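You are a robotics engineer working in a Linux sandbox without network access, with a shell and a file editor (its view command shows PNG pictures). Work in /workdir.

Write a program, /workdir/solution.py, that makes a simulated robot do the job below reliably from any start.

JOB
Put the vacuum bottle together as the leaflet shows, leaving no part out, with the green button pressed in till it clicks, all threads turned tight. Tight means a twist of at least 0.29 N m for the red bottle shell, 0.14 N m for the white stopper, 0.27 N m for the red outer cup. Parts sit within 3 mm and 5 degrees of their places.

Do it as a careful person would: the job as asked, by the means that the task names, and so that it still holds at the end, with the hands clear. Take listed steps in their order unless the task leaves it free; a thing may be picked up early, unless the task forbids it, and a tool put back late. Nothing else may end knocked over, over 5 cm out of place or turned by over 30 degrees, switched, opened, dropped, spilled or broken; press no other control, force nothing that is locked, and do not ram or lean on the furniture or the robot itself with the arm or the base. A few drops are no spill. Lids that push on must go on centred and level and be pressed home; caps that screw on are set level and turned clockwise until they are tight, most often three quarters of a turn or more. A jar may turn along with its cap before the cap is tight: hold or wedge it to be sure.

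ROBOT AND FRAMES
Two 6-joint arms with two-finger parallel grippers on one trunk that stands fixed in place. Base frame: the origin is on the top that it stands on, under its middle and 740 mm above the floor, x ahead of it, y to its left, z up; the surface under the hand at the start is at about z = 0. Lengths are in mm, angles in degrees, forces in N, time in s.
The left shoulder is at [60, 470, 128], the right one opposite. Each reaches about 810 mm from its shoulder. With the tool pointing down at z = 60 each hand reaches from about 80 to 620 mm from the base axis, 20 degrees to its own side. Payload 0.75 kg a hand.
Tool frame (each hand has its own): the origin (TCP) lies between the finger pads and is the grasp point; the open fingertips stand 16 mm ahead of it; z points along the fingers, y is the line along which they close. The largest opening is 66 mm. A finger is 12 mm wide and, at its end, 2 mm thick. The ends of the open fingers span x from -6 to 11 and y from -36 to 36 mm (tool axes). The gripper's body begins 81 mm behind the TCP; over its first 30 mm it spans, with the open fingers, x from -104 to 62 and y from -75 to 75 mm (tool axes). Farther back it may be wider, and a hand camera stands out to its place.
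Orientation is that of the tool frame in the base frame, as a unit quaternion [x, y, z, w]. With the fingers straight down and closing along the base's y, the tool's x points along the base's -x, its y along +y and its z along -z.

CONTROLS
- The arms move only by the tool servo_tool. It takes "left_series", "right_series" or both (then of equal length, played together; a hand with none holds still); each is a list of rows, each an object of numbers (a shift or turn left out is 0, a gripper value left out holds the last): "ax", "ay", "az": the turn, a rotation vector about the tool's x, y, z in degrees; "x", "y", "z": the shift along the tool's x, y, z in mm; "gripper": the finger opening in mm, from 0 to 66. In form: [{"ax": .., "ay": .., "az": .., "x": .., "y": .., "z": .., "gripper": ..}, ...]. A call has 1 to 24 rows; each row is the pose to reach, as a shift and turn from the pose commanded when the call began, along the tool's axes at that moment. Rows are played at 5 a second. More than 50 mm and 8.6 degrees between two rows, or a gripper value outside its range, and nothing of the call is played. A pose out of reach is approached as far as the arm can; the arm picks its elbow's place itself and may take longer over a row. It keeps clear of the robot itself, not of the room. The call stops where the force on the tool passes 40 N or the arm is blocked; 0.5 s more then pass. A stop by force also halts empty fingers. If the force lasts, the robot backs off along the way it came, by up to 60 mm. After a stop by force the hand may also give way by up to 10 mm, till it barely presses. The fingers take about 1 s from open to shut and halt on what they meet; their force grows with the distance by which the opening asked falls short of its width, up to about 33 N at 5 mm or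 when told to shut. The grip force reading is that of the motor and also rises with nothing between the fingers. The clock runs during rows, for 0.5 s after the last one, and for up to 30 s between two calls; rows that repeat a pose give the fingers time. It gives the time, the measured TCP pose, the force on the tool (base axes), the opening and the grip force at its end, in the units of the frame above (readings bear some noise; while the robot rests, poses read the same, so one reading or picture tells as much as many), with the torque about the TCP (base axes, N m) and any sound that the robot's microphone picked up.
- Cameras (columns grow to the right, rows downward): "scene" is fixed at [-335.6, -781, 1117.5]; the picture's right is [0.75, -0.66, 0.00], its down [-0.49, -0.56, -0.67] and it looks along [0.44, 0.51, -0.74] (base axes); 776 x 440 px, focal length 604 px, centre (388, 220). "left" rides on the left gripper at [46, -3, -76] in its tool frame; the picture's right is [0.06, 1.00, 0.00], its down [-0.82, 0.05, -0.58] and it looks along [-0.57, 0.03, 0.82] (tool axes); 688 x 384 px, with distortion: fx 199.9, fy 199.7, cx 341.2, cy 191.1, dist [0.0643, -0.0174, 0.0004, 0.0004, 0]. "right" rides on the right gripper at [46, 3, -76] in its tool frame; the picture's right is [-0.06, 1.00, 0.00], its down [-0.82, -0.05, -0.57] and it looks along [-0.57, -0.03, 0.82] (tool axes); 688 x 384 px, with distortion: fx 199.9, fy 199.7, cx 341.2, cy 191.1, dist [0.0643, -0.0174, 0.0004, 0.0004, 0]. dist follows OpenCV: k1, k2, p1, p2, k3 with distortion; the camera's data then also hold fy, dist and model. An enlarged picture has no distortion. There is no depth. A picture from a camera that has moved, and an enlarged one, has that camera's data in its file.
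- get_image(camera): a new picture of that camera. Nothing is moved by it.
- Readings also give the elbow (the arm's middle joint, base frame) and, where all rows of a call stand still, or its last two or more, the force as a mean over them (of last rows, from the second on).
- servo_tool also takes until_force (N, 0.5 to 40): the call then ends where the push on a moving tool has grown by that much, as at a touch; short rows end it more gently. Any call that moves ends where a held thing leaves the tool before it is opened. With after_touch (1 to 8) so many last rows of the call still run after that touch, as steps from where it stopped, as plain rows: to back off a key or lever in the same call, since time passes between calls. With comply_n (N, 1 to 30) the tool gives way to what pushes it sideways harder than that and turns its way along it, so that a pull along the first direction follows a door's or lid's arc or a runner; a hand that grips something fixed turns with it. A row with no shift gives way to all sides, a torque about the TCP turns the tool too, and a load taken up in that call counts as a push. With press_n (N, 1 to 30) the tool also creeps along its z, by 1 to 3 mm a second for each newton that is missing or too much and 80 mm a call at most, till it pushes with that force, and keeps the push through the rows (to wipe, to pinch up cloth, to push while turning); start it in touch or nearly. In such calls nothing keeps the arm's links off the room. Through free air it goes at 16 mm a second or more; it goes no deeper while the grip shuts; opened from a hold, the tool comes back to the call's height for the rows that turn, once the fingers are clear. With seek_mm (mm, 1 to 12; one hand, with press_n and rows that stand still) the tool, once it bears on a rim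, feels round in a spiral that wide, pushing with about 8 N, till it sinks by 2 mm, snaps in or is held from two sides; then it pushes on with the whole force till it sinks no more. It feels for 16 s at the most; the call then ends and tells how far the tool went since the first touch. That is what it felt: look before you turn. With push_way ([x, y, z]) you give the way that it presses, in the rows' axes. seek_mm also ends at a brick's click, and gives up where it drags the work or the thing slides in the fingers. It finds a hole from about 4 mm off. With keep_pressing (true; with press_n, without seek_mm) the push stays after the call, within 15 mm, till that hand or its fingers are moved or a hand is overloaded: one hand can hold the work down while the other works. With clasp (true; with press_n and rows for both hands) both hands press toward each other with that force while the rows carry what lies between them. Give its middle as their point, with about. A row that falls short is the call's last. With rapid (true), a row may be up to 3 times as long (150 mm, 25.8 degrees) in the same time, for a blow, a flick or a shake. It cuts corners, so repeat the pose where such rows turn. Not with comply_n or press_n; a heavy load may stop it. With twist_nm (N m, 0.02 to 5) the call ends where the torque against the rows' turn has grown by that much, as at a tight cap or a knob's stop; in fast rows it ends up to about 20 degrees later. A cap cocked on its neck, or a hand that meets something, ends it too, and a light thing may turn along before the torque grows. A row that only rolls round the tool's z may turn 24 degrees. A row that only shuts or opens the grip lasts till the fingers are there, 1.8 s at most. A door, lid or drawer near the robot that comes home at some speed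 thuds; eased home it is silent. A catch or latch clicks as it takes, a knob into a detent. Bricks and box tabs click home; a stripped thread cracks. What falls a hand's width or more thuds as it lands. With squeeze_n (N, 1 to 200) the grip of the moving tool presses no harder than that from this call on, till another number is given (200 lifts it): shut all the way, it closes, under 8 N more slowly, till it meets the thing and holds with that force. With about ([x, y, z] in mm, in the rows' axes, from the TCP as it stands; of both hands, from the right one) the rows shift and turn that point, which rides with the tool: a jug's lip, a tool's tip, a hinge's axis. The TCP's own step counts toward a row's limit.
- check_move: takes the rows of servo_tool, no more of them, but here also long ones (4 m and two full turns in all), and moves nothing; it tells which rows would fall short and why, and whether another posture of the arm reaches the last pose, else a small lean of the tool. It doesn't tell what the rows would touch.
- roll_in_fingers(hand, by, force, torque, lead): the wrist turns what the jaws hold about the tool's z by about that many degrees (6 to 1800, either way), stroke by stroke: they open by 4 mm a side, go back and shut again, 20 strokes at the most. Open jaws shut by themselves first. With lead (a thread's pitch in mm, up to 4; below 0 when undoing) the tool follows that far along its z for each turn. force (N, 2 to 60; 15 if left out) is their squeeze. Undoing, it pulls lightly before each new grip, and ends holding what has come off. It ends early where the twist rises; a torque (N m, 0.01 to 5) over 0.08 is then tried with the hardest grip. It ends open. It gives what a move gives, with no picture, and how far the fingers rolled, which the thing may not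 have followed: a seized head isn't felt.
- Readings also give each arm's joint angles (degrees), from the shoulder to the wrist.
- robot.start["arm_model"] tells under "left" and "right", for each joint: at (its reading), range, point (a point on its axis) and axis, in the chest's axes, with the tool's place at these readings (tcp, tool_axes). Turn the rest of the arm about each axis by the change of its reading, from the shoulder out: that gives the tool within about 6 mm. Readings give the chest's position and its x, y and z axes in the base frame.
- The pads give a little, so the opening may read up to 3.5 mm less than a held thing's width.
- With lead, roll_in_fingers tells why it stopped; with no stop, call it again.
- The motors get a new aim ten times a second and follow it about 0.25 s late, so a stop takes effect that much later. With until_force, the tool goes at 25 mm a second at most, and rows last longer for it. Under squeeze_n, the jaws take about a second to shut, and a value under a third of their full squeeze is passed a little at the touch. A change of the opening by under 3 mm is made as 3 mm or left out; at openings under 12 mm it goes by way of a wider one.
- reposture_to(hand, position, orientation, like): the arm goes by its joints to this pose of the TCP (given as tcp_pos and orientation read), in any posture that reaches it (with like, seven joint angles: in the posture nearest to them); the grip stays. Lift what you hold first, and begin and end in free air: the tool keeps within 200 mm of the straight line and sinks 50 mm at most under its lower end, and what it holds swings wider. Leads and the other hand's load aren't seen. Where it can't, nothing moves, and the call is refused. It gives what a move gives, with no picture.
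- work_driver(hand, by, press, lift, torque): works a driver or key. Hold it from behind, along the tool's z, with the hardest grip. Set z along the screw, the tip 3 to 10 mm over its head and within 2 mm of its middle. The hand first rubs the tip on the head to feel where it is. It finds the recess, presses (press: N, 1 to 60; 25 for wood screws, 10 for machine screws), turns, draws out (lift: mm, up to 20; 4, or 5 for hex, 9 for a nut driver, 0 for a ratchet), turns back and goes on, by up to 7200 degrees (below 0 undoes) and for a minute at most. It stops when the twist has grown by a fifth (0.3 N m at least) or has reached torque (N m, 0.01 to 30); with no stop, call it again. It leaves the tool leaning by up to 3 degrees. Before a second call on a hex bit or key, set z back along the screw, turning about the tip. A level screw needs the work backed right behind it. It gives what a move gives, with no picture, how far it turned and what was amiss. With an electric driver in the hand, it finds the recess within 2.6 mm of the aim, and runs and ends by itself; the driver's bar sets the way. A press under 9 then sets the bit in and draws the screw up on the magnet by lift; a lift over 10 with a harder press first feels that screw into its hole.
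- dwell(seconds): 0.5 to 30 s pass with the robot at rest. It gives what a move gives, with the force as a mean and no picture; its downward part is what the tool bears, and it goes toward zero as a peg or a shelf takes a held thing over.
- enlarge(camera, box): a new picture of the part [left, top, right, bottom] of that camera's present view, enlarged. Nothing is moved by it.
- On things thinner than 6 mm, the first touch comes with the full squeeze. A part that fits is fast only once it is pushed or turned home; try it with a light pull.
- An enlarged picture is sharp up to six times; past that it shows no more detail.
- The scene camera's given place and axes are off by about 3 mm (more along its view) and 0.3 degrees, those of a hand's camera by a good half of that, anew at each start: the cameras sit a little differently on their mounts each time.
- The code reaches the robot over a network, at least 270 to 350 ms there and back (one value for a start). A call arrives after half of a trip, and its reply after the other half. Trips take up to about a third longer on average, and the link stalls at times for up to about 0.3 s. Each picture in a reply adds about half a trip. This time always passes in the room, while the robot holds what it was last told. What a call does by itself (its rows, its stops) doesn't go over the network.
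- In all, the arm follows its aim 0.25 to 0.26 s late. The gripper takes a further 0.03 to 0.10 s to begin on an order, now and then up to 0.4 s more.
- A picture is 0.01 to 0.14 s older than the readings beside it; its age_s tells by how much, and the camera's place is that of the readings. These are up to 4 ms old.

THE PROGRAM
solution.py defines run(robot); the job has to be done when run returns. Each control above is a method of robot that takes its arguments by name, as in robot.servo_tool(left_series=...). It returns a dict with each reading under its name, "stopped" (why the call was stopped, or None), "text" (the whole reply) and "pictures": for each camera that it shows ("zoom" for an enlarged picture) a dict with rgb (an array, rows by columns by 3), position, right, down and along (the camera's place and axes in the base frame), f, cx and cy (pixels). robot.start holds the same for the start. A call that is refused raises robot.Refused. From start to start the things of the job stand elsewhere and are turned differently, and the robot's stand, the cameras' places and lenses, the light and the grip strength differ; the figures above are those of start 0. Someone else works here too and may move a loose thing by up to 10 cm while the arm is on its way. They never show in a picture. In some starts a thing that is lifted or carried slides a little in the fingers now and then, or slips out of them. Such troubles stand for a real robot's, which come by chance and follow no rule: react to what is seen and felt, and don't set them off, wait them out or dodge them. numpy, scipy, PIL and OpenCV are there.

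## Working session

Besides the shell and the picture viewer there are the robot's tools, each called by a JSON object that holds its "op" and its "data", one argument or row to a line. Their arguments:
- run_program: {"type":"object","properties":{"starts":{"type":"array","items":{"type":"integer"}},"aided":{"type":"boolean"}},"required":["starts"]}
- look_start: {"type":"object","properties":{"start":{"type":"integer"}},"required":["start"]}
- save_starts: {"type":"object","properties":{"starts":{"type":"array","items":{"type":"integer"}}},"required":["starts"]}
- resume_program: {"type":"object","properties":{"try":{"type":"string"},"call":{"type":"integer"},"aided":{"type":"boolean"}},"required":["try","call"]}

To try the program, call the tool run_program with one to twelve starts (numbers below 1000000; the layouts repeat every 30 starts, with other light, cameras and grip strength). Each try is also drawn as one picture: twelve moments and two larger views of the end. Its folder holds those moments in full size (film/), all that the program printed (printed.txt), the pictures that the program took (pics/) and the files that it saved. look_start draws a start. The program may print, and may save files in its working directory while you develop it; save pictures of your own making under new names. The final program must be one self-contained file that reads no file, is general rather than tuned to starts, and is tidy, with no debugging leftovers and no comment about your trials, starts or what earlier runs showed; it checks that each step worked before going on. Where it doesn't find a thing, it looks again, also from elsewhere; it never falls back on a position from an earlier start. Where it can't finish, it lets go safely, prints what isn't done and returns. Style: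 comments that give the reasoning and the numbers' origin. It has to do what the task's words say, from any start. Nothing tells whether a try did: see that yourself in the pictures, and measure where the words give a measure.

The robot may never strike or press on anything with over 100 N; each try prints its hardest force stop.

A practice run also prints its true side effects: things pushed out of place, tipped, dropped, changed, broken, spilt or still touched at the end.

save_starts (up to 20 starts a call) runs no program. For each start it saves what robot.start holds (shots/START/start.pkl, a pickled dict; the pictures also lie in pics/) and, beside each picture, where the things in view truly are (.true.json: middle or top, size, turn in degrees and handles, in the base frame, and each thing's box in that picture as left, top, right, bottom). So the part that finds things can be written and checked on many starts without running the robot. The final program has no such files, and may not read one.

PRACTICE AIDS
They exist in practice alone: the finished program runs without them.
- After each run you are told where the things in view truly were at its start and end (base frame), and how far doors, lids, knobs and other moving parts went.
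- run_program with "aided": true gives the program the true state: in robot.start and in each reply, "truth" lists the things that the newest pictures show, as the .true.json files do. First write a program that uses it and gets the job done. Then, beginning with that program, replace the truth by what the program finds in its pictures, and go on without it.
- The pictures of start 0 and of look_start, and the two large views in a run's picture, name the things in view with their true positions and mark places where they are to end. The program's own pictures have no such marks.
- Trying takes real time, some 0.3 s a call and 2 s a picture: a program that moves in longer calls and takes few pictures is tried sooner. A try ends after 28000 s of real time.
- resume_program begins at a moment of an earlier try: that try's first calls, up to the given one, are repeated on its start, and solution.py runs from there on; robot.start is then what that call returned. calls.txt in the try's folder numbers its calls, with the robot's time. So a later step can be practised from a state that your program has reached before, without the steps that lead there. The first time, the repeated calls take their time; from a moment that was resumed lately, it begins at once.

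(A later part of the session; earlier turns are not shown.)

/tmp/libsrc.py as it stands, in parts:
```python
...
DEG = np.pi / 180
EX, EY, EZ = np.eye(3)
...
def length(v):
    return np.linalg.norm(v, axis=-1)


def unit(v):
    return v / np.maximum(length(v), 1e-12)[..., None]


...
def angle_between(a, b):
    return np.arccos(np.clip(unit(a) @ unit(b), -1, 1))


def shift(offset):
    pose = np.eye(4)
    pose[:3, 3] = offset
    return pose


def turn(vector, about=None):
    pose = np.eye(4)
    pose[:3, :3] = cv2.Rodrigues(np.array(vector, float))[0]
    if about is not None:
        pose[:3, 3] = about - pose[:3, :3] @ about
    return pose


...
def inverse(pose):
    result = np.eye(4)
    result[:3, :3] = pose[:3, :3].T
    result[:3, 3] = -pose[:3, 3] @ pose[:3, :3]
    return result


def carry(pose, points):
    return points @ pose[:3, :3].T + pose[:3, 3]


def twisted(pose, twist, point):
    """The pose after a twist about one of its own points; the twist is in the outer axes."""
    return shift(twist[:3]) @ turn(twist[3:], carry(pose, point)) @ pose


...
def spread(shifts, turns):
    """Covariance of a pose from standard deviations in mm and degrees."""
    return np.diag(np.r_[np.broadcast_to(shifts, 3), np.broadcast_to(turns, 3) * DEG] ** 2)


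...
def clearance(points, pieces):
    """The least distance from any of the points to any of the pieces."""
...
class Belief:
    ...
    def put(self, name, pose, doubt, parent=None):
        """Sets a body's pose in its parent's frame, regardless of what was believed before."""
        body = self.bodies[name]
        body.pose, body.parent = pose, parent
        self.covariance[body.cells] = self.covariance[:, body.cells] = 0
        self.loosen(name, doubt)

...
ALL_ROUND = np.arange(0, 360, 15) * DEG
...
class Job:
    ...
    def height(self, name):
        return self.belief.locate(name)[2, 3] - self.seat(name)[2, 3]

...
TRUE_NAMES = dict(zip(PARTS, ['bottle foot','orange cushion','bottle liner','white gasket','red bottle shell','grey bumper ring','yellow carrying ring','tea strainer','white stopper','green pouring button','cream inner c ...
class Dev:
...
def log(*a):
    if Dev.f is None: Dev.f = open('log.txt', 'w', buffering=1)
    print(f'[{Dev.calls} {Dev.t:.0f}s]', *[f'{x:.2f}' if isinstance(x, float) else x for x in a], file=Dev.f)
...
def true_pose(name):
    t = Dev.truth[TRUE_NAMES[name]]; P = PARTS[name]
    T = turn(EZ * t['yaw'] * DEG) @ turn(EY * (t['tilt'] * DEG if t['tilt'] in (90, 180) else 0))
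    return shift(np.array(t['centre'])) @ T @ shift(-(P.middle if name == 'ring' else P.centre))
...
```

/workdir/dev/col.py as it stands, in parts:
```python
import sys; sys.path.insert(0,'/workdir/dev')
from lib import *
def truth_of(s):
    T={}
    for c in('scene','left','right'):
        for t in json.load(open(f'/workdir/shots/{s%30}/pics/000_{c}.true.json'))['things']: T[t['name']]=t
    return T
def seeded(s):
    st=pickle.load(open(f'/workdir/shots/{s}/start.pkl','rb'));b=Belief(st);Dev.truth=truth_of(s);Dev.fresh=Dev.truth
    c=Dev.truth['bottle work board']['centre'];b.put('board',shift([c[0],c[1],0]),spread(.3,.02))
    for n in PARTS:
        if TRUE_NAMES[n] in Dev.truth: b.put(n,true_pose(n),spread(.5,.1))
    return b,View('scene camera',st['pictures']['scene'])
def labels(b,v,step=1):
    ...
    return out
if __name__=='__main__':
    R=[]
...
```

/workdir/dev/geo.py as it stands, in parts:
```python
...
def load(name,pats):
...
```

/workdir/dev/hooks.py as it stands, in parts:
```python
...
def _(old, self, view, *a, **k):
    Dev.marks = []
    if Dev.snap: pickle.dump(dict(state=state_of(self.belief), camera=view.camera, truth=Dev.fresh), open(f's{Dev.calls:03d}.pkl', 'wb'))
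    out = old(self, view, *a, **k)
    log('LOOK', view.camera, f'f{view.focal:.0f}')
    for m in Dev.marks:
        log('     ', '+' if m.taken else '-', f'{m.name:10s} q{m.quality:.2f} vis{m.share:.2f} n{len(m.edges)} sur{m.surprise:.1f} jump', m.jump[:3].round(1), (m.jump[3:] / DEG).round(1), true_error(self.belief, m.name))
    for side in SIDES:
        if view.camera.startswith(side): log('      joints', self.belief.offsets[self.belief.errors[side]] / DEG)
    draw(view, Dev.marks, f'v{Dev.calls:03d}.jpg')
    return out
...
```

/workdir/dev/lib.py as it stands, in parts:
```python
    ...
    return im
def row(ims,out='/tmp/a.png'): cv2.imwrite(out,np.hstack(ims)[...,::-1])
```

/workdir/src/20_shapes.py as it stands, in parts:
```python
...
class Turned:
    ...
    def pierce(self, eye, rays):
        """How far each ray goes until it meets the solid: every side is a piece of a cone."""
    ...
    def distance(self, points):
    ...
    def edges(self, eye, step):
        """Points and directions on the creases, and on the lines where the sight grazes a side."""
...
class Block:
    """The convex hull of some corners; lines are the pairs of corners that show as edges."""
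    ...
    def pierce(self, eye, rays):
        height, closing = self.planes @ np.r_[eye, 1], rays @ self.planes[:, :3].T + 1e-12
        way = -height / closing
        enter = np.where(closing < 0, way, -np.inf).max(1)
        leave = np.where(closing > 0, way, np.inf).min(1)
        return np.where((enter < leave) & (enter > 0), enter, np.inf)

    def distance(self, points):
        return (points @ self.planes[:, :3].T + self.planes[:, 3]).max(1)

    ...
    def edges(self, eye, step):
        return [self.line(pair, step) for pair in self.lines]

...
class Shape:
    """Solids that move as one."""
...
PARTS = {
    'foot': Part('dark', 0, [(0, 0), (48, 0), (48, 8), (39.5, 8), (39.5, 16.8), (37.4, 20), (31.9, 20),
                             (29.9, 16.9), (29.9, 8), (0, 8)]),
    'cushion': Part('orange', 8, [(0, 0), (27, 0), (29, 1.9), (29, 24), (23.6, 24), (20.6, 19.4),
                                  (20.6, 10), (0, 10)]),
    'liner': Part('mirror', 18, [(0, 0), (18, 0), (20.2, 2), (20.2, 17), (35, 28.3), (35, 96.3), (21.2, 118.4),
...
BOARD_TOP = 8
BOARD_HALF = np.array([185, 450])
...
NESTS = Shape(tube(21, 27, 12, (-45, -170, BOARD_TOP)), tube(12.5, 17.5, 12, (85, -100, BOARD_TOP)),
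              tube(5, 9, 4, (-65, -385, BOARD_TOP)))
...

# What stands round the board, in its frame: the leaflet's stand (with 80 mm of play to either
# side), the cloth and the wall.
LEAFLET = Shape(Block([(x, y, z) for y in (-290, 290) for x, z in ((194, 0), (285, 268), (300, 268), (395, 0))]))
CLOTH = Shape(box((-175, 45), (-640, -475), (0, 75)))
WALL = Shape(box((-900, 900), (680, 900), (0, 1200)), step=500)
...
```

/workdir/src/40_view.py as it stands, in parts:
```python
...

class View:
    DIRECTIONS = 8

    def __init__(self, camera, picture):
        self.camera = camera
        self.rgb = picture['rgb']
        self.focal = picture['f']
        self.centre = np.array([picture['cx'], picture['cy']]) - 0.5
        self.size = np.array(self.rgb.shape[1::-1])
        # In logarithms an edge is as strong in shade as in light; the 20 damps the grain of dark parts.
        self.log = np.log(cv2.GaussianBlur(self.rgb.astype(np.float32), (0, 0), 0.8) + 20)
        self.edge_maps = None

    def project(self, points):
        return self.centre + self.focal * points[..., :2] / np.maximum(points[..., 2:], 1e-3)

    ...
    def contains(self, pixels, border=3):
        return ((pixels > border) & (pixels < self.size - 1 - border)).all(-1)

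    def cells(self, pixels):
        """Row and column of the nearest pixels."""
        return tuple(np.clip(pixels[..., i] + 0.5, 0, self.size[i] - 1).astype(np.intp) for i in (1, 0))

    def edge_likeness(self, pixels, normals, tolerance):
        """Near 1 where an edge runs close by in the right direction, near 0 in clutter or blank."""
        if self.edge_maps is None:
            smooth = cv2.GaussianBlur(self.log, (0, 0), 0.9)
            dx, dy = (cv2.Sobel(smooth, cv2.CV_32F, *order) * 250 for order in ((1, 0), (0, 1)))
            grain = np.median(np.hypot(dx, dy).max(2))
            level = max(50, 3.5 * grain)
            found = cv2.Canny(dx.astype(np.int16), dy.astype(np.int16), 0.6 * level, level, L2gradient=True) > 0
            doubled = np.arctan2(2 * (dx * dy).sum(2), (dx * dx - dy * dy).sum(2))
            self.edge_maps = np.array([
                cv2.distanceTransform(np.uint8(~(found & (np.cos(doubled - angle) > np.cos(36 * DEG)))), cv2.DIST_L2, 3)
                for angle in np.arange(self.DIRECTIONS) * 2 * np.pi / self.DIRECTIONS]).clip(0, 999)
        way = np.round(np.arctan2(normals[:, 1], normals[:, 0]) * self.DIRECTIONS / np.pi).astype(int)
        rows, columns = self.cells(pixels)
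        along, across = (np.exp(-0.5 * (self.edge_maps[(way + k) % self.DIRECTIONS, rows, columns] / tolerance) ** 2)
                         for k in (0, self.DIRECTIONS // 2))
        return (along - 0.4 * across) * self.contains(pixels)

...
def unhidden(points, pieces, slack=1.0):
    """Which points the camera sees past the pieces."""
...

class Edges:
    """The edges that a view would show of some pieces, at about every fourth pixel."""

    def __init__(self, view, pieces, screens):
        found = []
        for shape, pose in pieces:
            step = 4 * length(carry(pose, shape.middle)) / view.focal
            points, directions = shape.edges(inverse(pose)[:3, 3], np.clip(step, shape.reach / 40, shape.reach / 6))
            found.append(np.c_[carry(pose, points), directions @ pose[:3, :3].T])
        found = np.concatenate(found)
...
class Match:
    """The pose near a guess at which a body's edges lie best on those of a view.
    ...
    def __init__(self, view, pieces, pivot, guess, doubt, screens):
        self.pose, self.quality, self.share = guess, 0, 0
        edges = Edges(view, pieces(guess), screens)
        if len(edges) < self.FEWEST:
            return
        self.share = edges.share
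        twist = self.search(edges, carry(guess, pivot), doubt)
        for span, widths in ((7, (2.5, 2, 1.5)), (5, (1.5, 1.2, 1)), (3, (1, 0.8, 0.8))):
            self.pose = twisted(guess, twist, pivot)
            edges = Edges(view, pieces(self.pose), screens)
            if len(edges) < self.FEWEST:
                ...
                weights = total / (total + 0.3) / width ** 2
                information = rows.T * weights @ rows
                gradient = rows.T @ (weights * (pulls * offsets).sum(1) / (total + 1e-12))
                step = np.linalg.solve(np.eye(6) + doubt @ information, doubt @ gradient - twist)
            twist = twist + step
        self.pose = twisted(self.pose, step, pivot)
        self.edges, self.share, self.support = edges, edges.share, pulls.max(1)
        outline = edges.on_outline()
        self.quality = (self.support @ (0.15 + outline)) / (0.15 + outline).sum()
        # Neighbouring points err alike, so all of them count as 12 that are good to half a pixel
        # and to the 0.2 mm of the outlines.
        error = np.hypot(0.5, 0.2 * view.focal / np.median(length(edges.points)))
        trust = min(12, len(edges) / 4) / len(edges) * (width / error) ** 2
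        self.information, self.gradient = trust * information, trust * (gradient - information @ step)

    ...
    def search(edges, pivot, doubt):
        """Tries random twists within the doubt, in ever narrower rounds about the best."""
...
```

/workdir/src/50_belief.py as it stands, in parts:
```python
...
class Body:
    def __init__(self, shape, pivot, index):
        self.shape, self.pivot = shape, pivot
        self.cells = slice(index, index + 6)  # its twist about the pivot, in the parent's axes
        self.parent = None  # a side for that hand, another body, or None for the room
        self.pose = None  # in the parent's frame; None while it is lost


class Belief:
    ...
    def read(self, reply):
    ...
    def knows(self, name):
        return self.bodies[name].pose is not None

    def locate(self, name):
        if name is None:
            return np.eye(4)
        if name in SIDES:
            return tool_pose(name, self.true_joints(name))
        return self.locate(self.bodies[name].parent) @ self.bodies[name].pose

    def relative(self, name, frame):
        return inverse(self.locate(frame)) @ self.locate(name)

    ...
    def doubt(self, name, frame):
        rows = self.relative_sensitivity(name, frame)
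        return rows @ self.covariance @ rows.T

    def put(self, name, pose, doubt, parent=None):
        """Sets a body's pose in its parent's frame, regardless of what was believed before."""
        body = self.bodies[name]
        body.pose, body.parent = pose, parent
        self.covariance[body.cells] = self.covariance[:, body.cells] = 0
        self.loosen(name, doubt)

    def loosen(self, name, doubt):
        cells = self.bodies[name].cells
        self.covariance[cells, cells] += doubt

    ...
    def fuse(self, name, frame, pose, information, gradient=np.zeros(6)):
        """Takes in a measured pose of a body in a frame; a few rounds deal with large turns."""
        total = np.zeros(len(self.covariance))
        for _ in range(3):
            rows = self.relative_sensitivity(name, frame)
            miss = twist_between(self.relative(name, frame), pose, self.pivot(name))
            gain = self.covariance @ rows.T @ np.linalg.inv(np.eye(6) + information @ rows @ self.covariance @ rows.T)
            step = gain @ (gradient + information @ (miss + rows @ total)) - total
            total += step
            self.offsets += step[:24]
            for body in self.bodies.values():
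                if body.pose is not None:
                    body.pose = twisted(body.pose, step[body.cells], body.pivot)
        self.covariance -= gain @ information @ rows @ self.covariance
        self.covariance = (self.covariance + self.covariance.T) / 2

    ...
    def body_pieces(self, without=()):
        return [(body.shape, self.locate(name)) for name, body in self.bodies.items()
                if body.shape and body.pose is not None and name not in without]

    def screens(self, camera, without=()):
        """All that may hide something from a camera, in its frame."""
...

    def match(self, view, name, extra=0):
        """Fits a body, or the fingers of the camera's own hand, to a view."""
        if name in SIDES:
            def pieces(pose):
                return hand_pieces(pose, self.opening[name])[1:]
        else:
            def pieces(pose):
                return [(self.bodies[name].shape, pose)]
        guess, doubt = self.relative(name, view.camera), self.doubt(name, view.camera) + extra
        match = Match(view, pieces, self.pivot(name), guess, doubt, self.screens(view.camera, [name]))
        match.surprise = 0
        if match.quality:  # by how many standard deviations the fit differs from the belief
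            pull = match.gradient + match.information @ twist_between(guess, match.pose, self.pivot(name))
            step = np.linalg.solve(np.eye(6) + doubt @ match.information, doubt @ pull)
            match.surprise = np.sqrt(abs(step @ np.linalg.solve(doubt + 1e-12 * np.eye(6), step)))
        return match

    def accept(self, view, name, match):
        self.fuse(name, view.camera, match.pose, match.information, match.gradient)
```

```bash
cd /workdir && cp -r src /tmp/src_ctx3 && python3 - <<'E'
import re
p='/workdir/src/40_view.py';s=open(p).read()
s=s.replace('''class View:
    DIRECTIONS = 8

    def __init__(self, camera, picture):
        self.camera = camera
''','''# Colours as they were measured in pictures that show the board's wood as WOOD: the direction in RGB,
# how many degrees it may be off, and the range of lengths from shade to light.
WOOD = np.array([96, 72, 52])
COLOURS = {
    'wood': ((73, 55, 40), 2.0, 40, 190), 'table': ((49, 66, 57), 2.0, 50, 240),
    'red': ((95, 25, 19), 5.5, 30, 200), 'orange': ((88, 43, 20), 4.5, 45, 240),
    'yellow': ((79, 59, 19), 4.5, 55, 280), 'green': ((42, 77, 48), 4.0, 40, 200),
    'white': ((60, 58, 55), 2.5, 85, 450), 'cream': ((64, 59, 49), 2.2, 85, 420),
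    'metal': ((60, 58, 55), 4.0, 0, 250), 'dark': ((60, 57, 56), 3.5, 0, 100),
    'mirror': ((59, 60, 54), 12, 0, 450),
}


class View:
    DIRECTIONS = 8

    def __init__(self, camera, picture, gain=1):
        self.camera, self.gain = camera, gain
''')
s=s.replace('''    def edge_likeness(self''','''    def evidence(self, colour, pixels):
        """Near 1 where pixels have a colour, near -1 on bare wood or table, else near 0."""
        if colour not in self.tints:
            shown = (np.exp(self.log[::2, ::2]) - 19.5) * self.gain
            light = length(shown)
            weights = []
            for direction, tolerance, darkest, lightest in (COLOURS[c] for c in (colour, 'wood', 'table')):
                angle = np.arccos(np.clip(shown @ unit(np.array(direction)) / light, -1, 1))
                width = np.hypot(tolerance * DEG, 1.5 / light)  # the grain is about 1.5 levels
                beyond = np.log(np.clip(light, darkest, lightest) / light) / 0.15
                weights.append(np.exp(-0.5 * (angle / width) ** 2 - 0.5 * beyond ** 2) * 3 * DEG / width)
            self.tints[colour] = (weights[0] - weights[1] - weights[2]) / (sum(weights) + 0.03)
        rows, columns = self.cells(pixels)
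        return self.tints[colour][rows // 2, columns // 2] * self.contains(pixels, 0)

    def edge_likeness(self''')
s=s.replace("        self.edge_maps = None\n","        self.edge_maps, self.tints = None, {}\n",1)
s=s.replace('''class Edges:
''','''def silhouette(view, shape, pose):
    """Points on the near side of a shape, evenly spread over its image, and the area of each."""
    pixels = view.project(carry(pose, shape.skin))
    low, high = (np.clip(corner, -0.2 * view.size, 1.2 * view.size) for corner in (pixels.min(0), pixels.max(0)))
    shares = (np.mgrid[:18, :18].reshape(2, -1).T + 0.5) / 18
    rays = view.rays(low + shares * (high - low))
    ways = shape.pierce(inverse(pose)[:3, 3], rays @ pose[:3, :3])
    return (rays * ways[:, None].clip(0, 1e6))[ways < np.inf], np.prod(high - low) / len(shares)


class Edges:
''')
s=s.replace('''        self.pose, self.quality, self.share = guess, 0, 0
''','''        self.pose, self.quality, self.share, self.merit = guess, 0, 0, -np.inf
''')
s=s.replace('''        self.quality = (self.support @ (0.15 + outline)) / (0.15 + outline).sum()
''','''        self.quality = (self.support @ (0.15 + outline)) / (0.15 + outline).sum()
        self.merit = (self.support - 0.2 - 0.2 * outline).sum()  # tells poses of one shape apart
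''')
open(p,'w').write(s)

p='/workdir/src/50_belief.py';s=open(p).read()
s=s.replace('''        self.pose = None  # in the parent's frame; None while it is lost
''','''        self.pose = np.eye(4)  # in the parent's frame
        self.known = False
''')
s=s.replace('''        return self.bodies[name].pose is not None
''','''        return name not in self.bodies or self.bodies[name].known and self.knows(self.bodies[name].parent)
''')
s=s.replace("        body.pose, body.parent = pose, parent\n","        body.pose, body.parent, body.known = pose, parent, True\n")
s=s.replace('''            for body in self.bodies.values():
                if body.pose is not None:
                    body.pose = twisted(body.pose, step[body.cells], body.pivot)
''','''            for body in self.bodies.values():
                body.pose = twisted(body.pose, step[body.cells], body.pivot)
''')
s=s.replace("if body.shape and body.pose is not None and name not in without]","if body.shape and self.knows(name) and name not in without]")
s=s.replace('''    def loosen(self''','''    def forget(self, name):
        self.bodies[name].known, self.bodies[name].parent = False, None

    def loosen(self''')
s=s.replace("def match(self, view, name, extra=0):","def match(self, view, name):").replace("self.doubt(name, view.camera) + extra","self.doubt(name, view.camera)")
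s=s.replace('''    def accept(self''','''    def tint(self, view, name):
        """The share of a part that a view should show, and the evidence of its colour there."""
        points, _ = silhouette(view, PARTS[name], self.relative(name, view.camera))
        seen = view.contains(view.project(points)) & unhidden(points, self.screens(view.camera, [name]))
        evidence = view.evidence(PARTS[name].colour, view.project(points[seen]))
        return seen.sum() / max(len(seen), 1), evidence.sum() / (len(evidence) + 3)

    def accept(self''')
open(p,'w').write(s)
E
cat > src/68_search.py <<'E'
# ---------------------------------------------------------------------------------------------
# Finding things whose place is unknown: colour proposes, and a fit of the edges decides.

TABLE_LOW, TABLE_HIGH = np.array([-400, -660]), np.array([330, 590])  # in the board's frame


def floor_grid(low, high, step):
    xs, ys = (np.arange(a, b, step) for a, b in zip(low, high))
    return np.stack(np.meshgrid(xs, ys, [0.], indexing='ij'), -1)[:, :, 0]


def white_balance(view, pose):
    """The gain that makes the brown in front of the robot, which is the board, look like WOOD."""
    pixels = view.project(carry(inverse(pose), floor_grid((180, -500), (540, 550), 6))).reshape(-1, 2)
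    colours = view.rgb[view.cells(pixels[view.contains(pixels)])].astype(float)
    brown = colours[(unit(colours) @ unit(WOOD) > np.cos(6.5 * DEG)) & (length(colours) > 50)]
    return WOOD / np.median(brown, 0) if len(brown) > 50 else np.ones(3)


def board_place(view, pose):
    """Where a rectangle of the board's size covers the most wood and the least table."""
    grid = floor_grid((0, -800), (750, 900), 5) + EZ * BOARD_TOP
    pixels = view.project(carry(inverse(pose), grid))
    cover = cv2.blur(-view.evidence('green', pixels) * np.sign(np.diff(view.log[view.cells(pixels)])[..., 0] * -1),
                     tuple(int(n) for n in BOARD_HALF[::-1] * 2 // 5), borderType=cv2.BORDER_CONSTANT)
    return grid[np.unravel_index(cover.argmax(), cover.shape)] * [1, 1, 0]


def at_rest(name, tilt, heading=0):
    """A part's pose on the level z = 0, tilted toward a heading, with its centre over the origin."""
    part = PARTS[name]
    pose = turn(EZ * heading) @ turn(EY * tilt) @ shift(-part.centre)
    return shift(-EZ * carry(pose, part.skin)[:, 2].min()) @ pose


def rests(name):
    """The ways in which a part can lie still, in groups of equal height."""
    if name == 'ring':
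        return [[at_rest(name, 0, heading) for heading in ALL_ROUND]]
    groups = [[at_rest(name, 0)]]
    if name != 'foot':
        groups.append([at_rest(name, np.pi / 2, heading) for heading in ALL_ROUND])
    if name not in ('foot', 'gasket', 'bumper'):  # these rings are the same either way up
        groups.append([at_rest(name, np.pi)])
    return groups


class Sighting:
    """A part fitted to a view, from a guess of how it rests."""

    def __init__(self, search, name, guess, doubt):
        view, part = search.view, PARTS[name]
        self.name, self.view, self.guess, self.doubt = name, view, guess, doubt
        rotation = np.kron(np.eye(2), search.into[:3, :3])
        self.match = Match(view, lambda pose: [(part, pose)], part.centre, search.into @ guess,
                           rotation @ doubt @ rotation.T, search.screens)
        self.pose = inverse(search.into) @ self.match.pose
        evidence = search.evidence(name, silhouette(view, part, self.match.pose)[0])
        self.tint = evidence.sum() / (len(evidence) + 3)
        self.score = self.match.quality + 0.4 * self.tint
        self.likely = self.match.quality > 0.42 and self.tint > 0.15 and self.match.share > 0.4

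    def overlaps(self, name, pose):
        return min(clearance(carry(self.pose, PARTS[self.name].skin), [(PARTS[name], pose)]) + 2,
                   length(carry(self.pose, PARTS[self.name].centre) - carry(pose, PARTS[name].centre)) - 15) < 0


class Search:
    """Looks for parts in one view, among the pixels that nothing known accounts for."""

    def __init__(self, belief, view, sought):
        self.view, self.board = view, belief.locate('board')
        self.into = inverse(belief.locate(view.camera))
        self.screens = belief.screens(view.camera, sought)
        rays = view.rays(np.mgrid[2:view.size[1]:4, 2:view.size[0]:4][::-1].reshape(2, -1).T)
        eye = inverse(self.into @ self.board)
        ways = (-eye[2, 3] / np.minimum(rays @ eye[2, :3], -1e-3))[:, None]
        spots = carry(eye, rays * ways)[:, :2]
        known = [piece for piece in self.screens if piece[0] is not NESTS] + [(SHEET, inverse(eye))]
        fresh = ((spots > TABLE_LOW) & (spots < TABLE_HIGH)).all(1) & unhidden(rays * ways, known)
        self.fresh = cv2.erode(np.uint8(fresh).reshape(len(range(2, view.size[1], 4)), -1), np.ones((3, 3)))

    def evidence(self, name, points):
        pixels = self.view.project(points)
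        rows, columns = (np.minimum(cells // 4, size - 1) for cells, size in zip(self.view.cells(pixels), self.fresh.shape))
        evidence = self.view.evidence(PARTS[name].colour, pixels)
        return np.where(self.fresh[rows, columns], evidence, np.minimum(evidence, 0))

    def patches(self, name, height):
        """The middles of the two best patches of a part's colour, taken to lie at some height."""
        grid = carry(self.board, floor_grid(TABLE_LOW, TABLE_HIGH, 4)) + EZ * height
        size = int(PARTS[name].radius / 2) | 1
        cover = cv2.blur(self.evidence(name, carry(self.into, grid)).clip(0), (size, size))
        cover = cv2.blur(cover, (size // 2 | 1,) * 2)
        for _ in range(3 if PARTS[name].colour in ('red', 'orange', 'yellow', 'green') else 5):
            best = np.unravel_index(cover.argmax(), cover.shape)
            if cover[best] < 0.08:
                return
            yield grid[best] * [1, 1, 0]
            cover[length(grid - grid[best]) < 1.2 * PARTS[name].reach + 10] = 0

    def slide(self, name, pose):
        """Slides a pose over the table to where it covers the most of its colour: (cover, share, pose)."""
        part = PARTS[name]
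        points, area = silhouette(self.view, part, self.into @ pose)
        offset, cover = np.zeros(3), 0
        for step in (part.reach / 5, part.reach / 18):
            offsets = offset + floor_grid((-4, -4), (5, 5), 1).reshape(-1, 3) * step
            covers = self.evidence(name, points + (offsets @ self.into[:3, :3].T)[:, None]).sum(1)
            offset, cover = offsets[covers.argmax()], covers.max()
        return cover * area, cover / (len(points) + 1), shift(offset) @ pose

    def bedded(self, name, pose):
        """Sets a pose down along the line of sight, and tells how far from level it may rest."""
        part = PARTS[name]
        low = carry(inverse(self.board) @ pose, part.skin)
        low = low[low[:, 2] < low[:, 2].min() + 9] * [1, 1, 0] + EZ * (BOARD_TOP + 2)
        inside = (BOARD_HALF - abs(low[:, :2])).min(1)
        uneven = inside.min() < 3 and inside.max() > -10 or NESTS.distance(low).min() < 3
        sight = carry(pose, part.centre) - inverse(self.into)[:3, 3]
        drop = BOARD_TOP if inside.max() < 0 else 2 * (inside.min() < 0)
        tilt = 12 if uneven else 0.4 if abs(pose[2, 2]) > 0.9 else 4
        play = 3 + part.reach / 10
        return (shift(sight * drop / abs(sight[2])) @ pose,
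                spread((play, play, 3.5 if uneven else tilt / 4 + 0.4), (tilt, tilt, 10)))

    def on_table(self, name):
        """The likely sightings of a loose part, one for each patch of its colour."""
        found = []
        for group in rests(name):
            for spot in self.patches(name, BOARD_TOP + carry(group[0], PARTS[name].centre)[2]):
                tries = [self.slide(name, shift(spot + EZ * BOARD_TOP) @ pose) for pose in group]
                for _, share, pose in sorted(tries, key=lambda t: -t[0])[:3]:
                    if share > 0.15:
                        found.append(Sighting(self, name, *self.bedded(name, pose)))
        kept = []
        for sighting in sorted(found, key=lambda s: -s.match.merit):
            if sighting.likely and not any(sighting.overlaps(name, k.pose) for k in kept):
                kept.append(sighting)
        return kept
E
python3 - <<'E'
p='/workdir/src/20_shapes.py';s=open(p).read()
s=s.replace('''# What stands round the board, in its frame: the leaflet's stand (with 80 mm of play to either
# side), the cloth and the wall.
LEAFLET = Shape(Block([(x, y, z) for y in (-290, 290) for x, z in ((194, 0), (285, 268), (300, 268), (395, 0))]))
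''','''# What stands round the board, in its frame: the leaflet on its stand (which is given 80 mm of play
# to either side), the cloth and the wall.
LEAFLET = Shape(Block([(x, y, z) for y in (-290, 290) for x, z in ((194, 0), (285, 268), (300, 268), (395, 0))]))
''')
open(p,'w').write(s)
E
python3 - <<'E'
import json
for s in range(30):
    T={}
    for c in('scene','left','right'):
        for t in json.load(open(f'/workdir/shots/{s}/pics/000_{c}.true.json'))['things']: T[t['name']]=t
    b=T['bottle work board']['centre'];l=T.get('leaflet');print(s,b[:2],l and (l['centre'][0],l['centre'][1]-b[1],l['yaw']),end=' | ')
E
```

```text
0 [363.0, -40.0] (658.0, -7.0, -90.0) | 1 [363.0, 10.0] (656.0, 0.0, -90.0) | 2 [363.0, -40.0] (656.0, 0.0, -90.0) | 3 [363.0, 10.0] (662.0, 39.0, -91.0) | 4 [363.0, 60.0] (658.0, 34.0, -90.0) | 5 [363.0, 110.0] (658.0, -35.0, -90.0) | 6 [363.0, 10.0] (656.0, 0.0, -90.0) | 7 [363.0, 60.0] (656.0, 0.0, -90.0) | 8 [363.0, -40.0] (656.0, 0.0, -90.0) | 9 [363.0, -40.0] (656.0, 0.0, -90.0) | 10 [363.0, -40.0] (656.0, 0.0, -90.0) | 11 [363.0, 60.0] (664.0, 15.0, -90.0) | 12 [363.0, 60.0] (656.0, 0.0, -90.0) | 13 [363.0, 10.0] (656.0, 0.0, -90.0) | 14 [363.0, -40.0] (656.0, 0.0, -90.0) | 15 [363.0, 10.0] (656.0, 0.0, -90.0) | 16 [363.0, 10.0] (656.0, 0.0, -90.0) | 17 [363.0, -40.0] (658.0, 0.0, -90.0) | 18 [363.0, 10.0] (662.0, -15.0, -90.0) | 19 [363.0, -40.0] (656.0, 0.0, -90.0) | 20 [363.0, 60.0] (661.0, -52.0, -91.0) | 21 [363.0, -40.0] (656.0, 0.0, -90.0) | 22 [363.0, -40.0] (656.0, 0.0, -90.0) | 23 [363.0, -40.0] (656.0, 0.0, -90.0) | 24 [363.0, 10.0] (659.0, -9.0, -89.0) | 25 [363.0, -40.0] (662.0, -8.0, -91.0) | 26 [363.0, -40.0] (656.0, 0.0, -90.0) | 27 [363.0, 60.0] (656.0, 0.0, -90.0) | 28 [363.0, 60.0] (656.0, 0.0, -90.0) | 29 [363.0, 10.0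] (657.0, 74.0, -90.0) | 
```

```bash
cd /workdir && python3 - <<'E'
p='/workdir/src/40_view.py';s=open(p).read()
s=s.replace('''            for direction, tolerance, darkest, lightest in (COLOURS[c] for c in (colour, 'wood', 'table')):
''','''            for direction, tolerance, darkest, lightest in map(COLOURS.get, dict.fromkeys((colour, 'wood', 'table'))):
''').replace("(weights[0] - weights[1] - weights[2]) / (sum(weights) + 0.03)","(weights[0] - sum(weights[1:])) / (sum(weights) + 0.03)")
s=s.replace("Near 1 where pixels have a colour, near -1 on bare wood or table, else near 0.","Near 1 where pixels have a colour, near -1 where they show wood or table instead, else near 0.")
open(p,'w').write(s)
p='/workdir/src/68_search.py';s=open(p).read()
s=s.replace('''    pixels = view.project(carry(inverse(pose), grid))
    cover = cv2.blur(-view.evidence('green', pixels) * np.sign(np.diff(view.log[view.cells(pixels)])[..., 0] * -1),
                     tuple(int(n) for n in BOARD_HALF[::-1] * 2 // 5), borderType=cv2.BORDER_CONSTANT)
''','''    cover = cv2.blur(view.evidence('wood', view.project(carry(inverse(pose), grid))),
                     (2 * BOARD_HALF[::-1] // 5).tolist(), borderType=cv2.BORDER_CONSTANT)
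''').replace('SHEET','LEAFLET')
open(p,'w').write(s)
E
cat > dev/det0.py <<'E'
import sys; sys.path.insert(0,'/workdir/dev')
from col import *
def report(b,found):
    out=[]
    for s in sorted(found,key=lambda s:-s.score):
        if b.knows(s.name) or any(s.overlaps(n,b.locate(n)) for n in PARTS if b.knows(n)): continue
        b.put(s.name,s.pose,s.doubt);t=Dev.truth.get(TRUE_NAMES[s.name])
        if not t: out.append(f'{s.name}?');continue
        e=carry(s.pose,PARTS[s.name].middle if s.name=='ring' else PARTS[s.name].centre)-t['centre'];tilt=angle_between(s.pose[:3,2],EZ)/DEG
        if length(e)>9 or abs(tilt-t['tilt'])>14: out.append(f"BAD {s.name} e{length(e):.0f} t{tilt:.0f}/{t['tilt']} q{s.match.quality:.2f} c{s.tint:.2f} v{s.match.share:.1f}")
    return out
if __name__=='__main__':
  for k in map(int,sys.argv[1:]):
    t0=time.process_time()
    st=pickle.load(open(f'/workdir/shots/{k}/start.pkl','rb'));b=Belief(st);Dev.truth=truth_of(k)
    v=View('scene camera',st['pictures']['scene']);C=b.locate(v.camera);v.gain=white_balance(v,C)
    b.put('board',shift(board_place(v,C)),spread((8,8,.3),(.05,.05,1)));p0=b.locate('board')[:3,3]
    m=b.match(v,'board');b.accept(v,'board',m)
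    S=Search(b,v,[]);found=[s for n in PARTS for s in S.on_table(n)]
    out=report(b,found)
    miss=[]
    for n in PARTS:
        if not b.knows(n) and TRUE_NAMES[n] in Dev.truth:
            b.put(n,true_pose(n),spread(1,1));sh,ti=b.tint(v,n);b.forget(n)
            if sh>.5: miss.append(f'{n}({sh:.1f},{ti:.1f})')
    print(k,'board',(p0-Dev.truth['bottle work board']['centre'])[:2],f'q{m.quality:.2f}',sum(map(b.knows,PARTS)),'found',out,'missed',miss,f'{time.process_time()-t0:.0f}s')
E
(python3 dev/det0.py $(seq 0 14) > /tmp/o1 2>&1 &) ; python3 dev/det0.py $(seq 15 29) > /tmp/o2 2>&1; sleep 8; cat /tmp/o1 /tmp/o2
```

```text
0 board [-3.  0.] q0.74 11 found ['BAD ring e10 t0/0 q0.80 c0.86 v1.0', 'BAD outer cup e11 t4/0 q0.81 c0.77 v1.0', 'BAD gasket e707 t0/0 q0.62 c0.92 v1.0', 'BAD strainer e586 t89/0 q0.44 c0.92 v1.0', 'BAD inner cup e604 t89/0 q0.47 c0.78 v1.0'] missed [] 6s
1 board [2. 0.] q0.82 12 found ['BAD cushion e15 t70/0 q0.79 c0.82 v1.0', 'BAD strainer e559 t87/0 q0.59 c0.89 v1.0', 'BAD button e7 t180/0 q0.73 c0.43 v1.0', 'BAD stopper e910 t0/0 q0.59 c0.75 v1.0', 'BAD gasket e193 t0/0 q0.59 c0.70 v1.0', 'BAD inner cup e688 t88/0 q0.56 c0.70 v1.0', 'BAD outer cup e644 t96/15 q0.61 c0.56 v0.7', 'BAD liner e380 t92/0 q0.54 c0.68 v1.0', 'BAD bumper e431 t87/0 q0.48 c0.26 v1.0'] missed [] 5s
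2 board [2. 0.] q0.81 11 found ['BAD strainer e737 t84/0 q0.65 c0.76 v0.9', 'BAD outer cup e600 t97/0 q0.53 c0.79 v1.0', 'BAD bumper e475 t99/0 q0.74 c0.25 v1.0', 'BAD liner e442 t93/0 q0.51 c0.19 v0.9'] missed ['gasket(1.0,0.5)'] 5s
3 board [ 2. -5.] q0.81 10 found ['BAD inner cup e570 t75/0 q0.80 c0.77 v1.0', 'BAD strainer e800 t78/0 q0.57 c0.84 v1.0', 'BAD stopper e867 t89/13 q0.46 c0.83 v1.0', 'BAD gasket e216 t99/0 q0.46 c0.72 v1.0', 'BAD liner e318 t85/0 q0.51 c0.37 v0.9'] missed [] 5s
4 board [ 2. -5.] q0.72 11 found ['BAD outer cup e4 t167/14 q0.81 c0.73 v1.0', 'BAD stopper e838 t93/0 q0.62 c0.79 v1.0', 'BAD inner cup e486 t180/0 q0.57 c0.76 v1.0', 'BAD strainer e534 t87/0 q0.47 c0.91 v1.0', 'BAD gasket e317 t0/0 q0.48 c0.71 v1.0', 'BAD liner e123 t90/0 q0.59 c0.25 v1.0'] missed [] 5s
5 board [ 7. 15.] q0.62 9 found ['BAD cushion e709 t167/14 q0.79 c0.66 v1.0', 'BAD gasket e278 t100/0 q0.62 c0.94 v1.0', 'BAD stopper e872 t87/0 q0.61 c0.93 v1.0', 'BAD button e11 t0/0 q0.81 c0.36 v1.0', 'BAD inner cup e664 t86/0 q0.59 c0.81 v1.0', 'BAD strainer e605 t86/0 q0.57 c0.79 v1.0', 'BAD outer cup e710 t93/12 q0.68 c0.35 v0.7', 'BAD ring e13 t0/0 q0.57 c0.63 v1.0'] missed [] 5s
6 board [ 2. 10.] q0.84 9 found ['BAD ring e15 t0/0 q0.78 c0.79 v1.0', 'BAD cushion e139 t93/0 q0.68 c0.64 v1.0', 'gasket?', 'BAD strainer e664 t85/0 q0.57 c0.84 v0.8', 'BAD inner cup e567 t90/0 q0.62 c0.69 v0.7', 'BAD bumper e11 t2/0 q0.68 c0.27 v1.0'] missed ['liner(1.0,0.1)'] 5s
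7 board [ 2. -5.] q0.81 11 found ['BAD gasket e629 t0/0 q0.63 c0.83 v1.0', 'BAD strainer e662 t94/0 q0.43 c0.89 v1.0', 'BAD inner cup e561 t92/0 q0.47 c0.74 v1.0'] missed [] 5s
8 board [-8.  5.] q0.81 11 found ['BAD strainer e573 t87/0 q0.60 c0.73 v1.0', 'BAD gasket e245 t0/0 q0.45 c0.63 v1.0', 'BAD outer cup e442 t96/15 q0.53 c0.42 v0.9', 'BAD liner e162 t180/0 q0.44 c0.45 v1.0'] missed [] 5s
9 board [2. 5.] q0.78 10 found ['BAD cushion e16 t71/0 q0.80 c0.83 v1.0', 'BAD gasket e690 t0/0 q0.57 c0.93 v1.0', 'BAD inner cup e481 t84/0 q0.63 c0.71 v1.0', 'BAD strainer e562 t95/0 q0.49 c0.90 v1.0', 'BAD liner e388 t86/0 q0.49 c0.75 v1.0'] missed ['shell(0.8,0.3)', 'button(1.0,0.4)'] 5s
10 board [ 2. -5.] q0.77 8 found ['BAD cushion e16 t36/0 q0.81 c0.86 v1.0', 'BAD strainer e621 t93/0 q0.54 c0.85 v1.0', 'BAD inner cup e747 t98/0 q0.54 c0.80 v1.0', 'BAD gasket e213 t86/0 q0.45 c0.66 v1.0'] missed [] 5s
11 board [ 2. -5.] q0.80 9 found ['BAD strainer e11 t98/0 q0.72 c0.67 v1.0', 'BAD gasket e232 t90/0 q0.56 c0.62 v1.0', 'BAD inner cup e114 t90/0 q0.63 c0.35 v1.0'] missed [] 5s
12 board [2. 0.] q0.76 7 found ['BAD stopper e10 t7/0 q0.89 c0.90 v1.0', 'BAD gasket e529 t46/13 q0.48 c0.75 v1.0'] missed [] 5s
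13 board [-13. -15.] q0.65 9 found ['BAD outer cup e11 t180/0 q0.79 c0.81 v1.0', 'BAD strainer e157 t94/0 q0.57 c0.89 v1.0', 'BAD stopper e866 t90/17 q0.57 c0.78 v1.0', 'BAD cushion e463 t176/0 q0.62 c0.58 v1.0', 'BAD inner cup e697 t0/0 q0.51 c0.80 v1.0', 'BAD liner e162 t89/0 q0.53 c0.30 v1.0'] missed [] 6s
14 board [-3.  0.] q0.82 9 found ['BAD gasket e289 t87/0 q0.64 c0.74 v1.0', 'BAD cushion e429 t92/0 q0.64 c0.63 v1.0', 'BAD strainer e436 t86/0 q0.45 c0.85 v0.8'] missed [] 5s
15 board [7. 0.] q0.82 9 found ['BAD ring e13 t0/0 q0.64 c0.60 v1.0', 'BAD strainer e250 t87/0 q0.69 c0.45 v1.0', 'BAD cushion e507 t93/0 q0.63 c0.58 v1.0', 'BAD inner cup e290 t85/0 q0.42 c0.33 v1.0'] missed [] 5s
16 board [-8. -5.] q0.78 11 found ['BAD inner cup e728 t87/0 q0.64 c0.80 v1.0', 'BAD gasket e640 t0/0 q0.57 c0.91 v1.0', 'BAD strainer e603 t87/0 q0.52 c0.88 v1.0', 'BAD liner e416 t91/0 q0.52 c0.80 v1.0', 'BAD bumper e766 t79/0 q0.61 c0.32 v1.0'] missed [] 5s
17 board [7. 0.] q0.79 10 found ['BAD strainer e11 t89/0 q0.73 c0.76 v1.0', 'gasket?', 'BAD cushion e543 t83/0 q0.59 c0.67 v1.0', 'BAD bumper e9 t3/0 q0.59 c0.45 v1.0', 'BAD liner e358 t87/0 q0.46 c0.21 v0.8'] missed ['shell(0.6,0.3)'] 5s
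18 board [12.  0.] q0.86 10 found ['BAD stopper e10 t0/0 q0.93 c0.87 v1.0', 'BAD ring e11 t0/0 q0.71 c0.89 v1.0', 'BAD gasket e792 t0/0 q0.62 c0.79 v1.0', 'BAD strainer e519 t85/0 q0.59 c0.86 v1.0', 'BAD shell e10 t90/90 q0.74 c0.46 v0.9', 'BAD cushion e443 t87/9 q0.59 c0.58 v1.0', 'BAD inner cup e633 t91/0 q0.46 c0.72 v1.0'] missed [] 5s
19 board [2. 5.] q0.74 10 found ['BAD ring e10 t0/0 q0.77 c0.88 v1.0', 'BAD gasket e610 t3/0 q0.59 c0.81 v1.0', 'BAD strainer e40 t93/0 q0.57 c0.68 v1.0', 'BAD inner cup e630 t77/0 q0.46 c0.83 v1.0', 'BAD liner e403 t180/0 q0.46 c0.43 v0.7', 'BAD cushion e447 t93/17 q0.45 c0.32 v0.8'] missed [] 5s
20 board [ 2. -5.] q0.80 11 found ['BAD stopper e829 t94/21 q0.62 c0.77 v1.0', 'BAD strainer e591 t92/0 q0.55 c0.79 v1.0', 'BAD gasket e321 t106/0 q0.47 c0.84 v1.0', 'BAD liner e320 t91/0 q0.46 c0.24 v0.8'] missed [] 5s
21 board [-3.  5.] q0.71 11 found ['BAD outer cup e6 t168/14 q0.76 c0.71 v1.0', 'gasket?', 'BAD strainer e153 t85/0 q0.71 c0.44 v1.0', 'BAD liner e423 t86/0 q0.52 c0.23 v0.8'] missed [] 5s
22 board [-3.  5.] q0.81 10 found ['BAD ring e12 t0/0 q0.78 c0.87 v1.0', 'BAD gasket e545 t0/0 q0.58 c0.89 v1.0', 'BAD inner cup e540 t89/0 q0.56 c0.78 v1.0', 'BAD strainer e457 t78/0 q0.56 c0.64 v1.0'] missed ['liner(0.6,0.1)'] 5s
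23 board [7. 5.] q0.79 9 found ['BAD inner cup e7 t180/0 q0.70 c0.81 v1.0', 'BAD gasket e693 t0/0 q0.60 c0.82 v1.0', 'BAD strainer e172 t90/0 q0.64 c0.59 v0.9'] missed [] 5s
24 board [-3.  5.] q0.78 11 found ['BAD outer cup e4 t180/0 q0.80 c0.76 v1.0', 'BAD button e4 t115/0 q0.75 c0.67 v1.0', 'BAD strainer e38 t93/0 q0.61 c0.83 v1.0', 'BAD inner cup e601 t87/0 q0.60 c0.84 v1.0', 'BAD stopper e853 t89/0 q0.62 c0.68 v1.0', 'BAD gasket e215 t83/0 q0.81 c0.16 v1.0', 'BAD liner e441 t87/0 q0.49 c0.60 v1.0'] missed [] 5s
25 board [  2. -10.] q0.80 11 found ['BAD inner cup e679 t99/0 q0.62 c0.69 v1.0', 'BAD stopper e850 t86/0 q0.56 c0.76 v1.0', 'BAD shell e45 t92/0 q0.75 c0.19 v0.4', 'BAD strainer e522 t180/0 q0.52 c0.77 v0.8', 'BAD gasket e339 t106/0 q0.47 c0.69 v1.0', 'BAD liner e451 t93/0 q0.48 c0.22 v0.9'] missed [] 5s
26 board [-3.  5.] q0.80 10 found ['BAD ring e9 t0/0 q0.75 c0.89 v1.0', 'BAD gasket e637 t22/0 q0.59 c0.77 v1.0', 'BAD strainer e346 t87/0 q0.49 c0.81 v1.0', 'BAD liner e394 t180/0 q0.49 c0.77 v0.9', 'BAD inner cup e577 t98/0 q0.49 c0.72 v1.0'] missed ['shell(0.7,0.5)'] 5s
27 board [-8. 10.] q0.84 8 found ['BAD foot e11 t0/0 q0.76 c0.84 v1.0', 'BAD outer cup e10 t9/12 q0.82 c0.63 v1.0', 'BAD strainer e298 t180/0 q0.57 c0.73 v1.0', 'BAD stopper e693 t180/0 q0.64 c0.15 v1.0'] missed ['liner(1.0,-0.1)', 'gasket(0.5,-0.4)'] 5s
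28 board [-3.  0.] q0.82 11 found ['BAD button e9 t114/0 q0.75 c0.75 v1.0', 'BAD strainer e748 t0/0 q0.65 c0.72 v1.0', 'BAD inner cup e611 t91/0 q0.60 c0.75 v1.0', 'BAD stopper e864 t85/0 q0.63 c0.49 v1.0', 'BAD outer cup e637 t180/15 q0.51 c0.68 v1.0', 'BAD liner e384 t89/0 q0.51 c0.65 v1.0', 'BAD bumper e121 t101/0 q0.62 c0.22 v0.8', 'BAD gasket e346 t0/0 q0.46 c0.51 v1.0'] missed [] 6s
29 board [ 7. -5.] q0.81 11 found ['BAD outer cup e9 t169/13 q0.79 c0.80 v1.0', 'BAD gasket e604 t0/0 q0.60 c0.89 v1.0', 'BAD ring e9 t3/0 q0.73 c0.53 v0.9', 'BAD strainer e391 t106/0 q0.58 c0.79 v1.0', 'BAD liner e446 t97/0 q0.53 c0.58 v0.6'] missed [] 5s
```

```bash
cd /workdir && cat > /tmp/t.py <<'E'
import sys; sys.path.insert(0,'/workdir/dev')
from det0 import *
ims=[]
for k in map(int,sys.argv[1:]):
    st=pickle.load(open(f'/workdir/shots/{k}/start.pkl','rb'));b=Belief(st);Dev.truth=truth_of(k)
    v=View('scene camera',st['pictures']['scene']);C=b.locate(v.camera);v.gain=white_balance(v,C)
    b.put('board',shift(board_place(v,C)),spread((8,8,.3),(.05,.05,1)));b.accept(v,'board',b.match(v,'board'))
    S=Search(b,v,[]);found=[s for n in PARTS for s in S.on_table(n)]
    im=(255*(v.rgb/255.)**.7);m=cv2.resize(S.fresh,None,fx=4,fy=4,interpolation=0)[:440,:776];im[m==0]=im[m==0]*[1,.7,1.2];im=np.ascontiguousarray(cv2.resize(im.clip(0,255).astype(np.uint8),None,fx=2,fy=2))
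    for s in sorted(found,key=lambda s:-s.score):
        if b.knows(s.name) or any(s.overlaps(n,b.locate(n)) for n in PARTS if b.knows(n)): continue
        b.put(s.name,s.pose,s.doubt)
        for u in s.match.edges.pixels: cv2.circle(im,tuple((u*2+.5).astype(int)),1,(0,255,255),-1)
        cv2.putText(im,s.name[:5],tuple((s.match.edges.pixels.max(0)*2).astype(int)),0,.5,(255,255,0),1)
    ims.append(im[100:880,330:1330])
cv2.imwrite('/tmp/a.png',np.vstack([np.hstack(ims[:2]),np.hstack(ims[2:])])[...,::-1])
E
python3 /tmp/t.py 1 5 24 28
```

```text
(no output)
```

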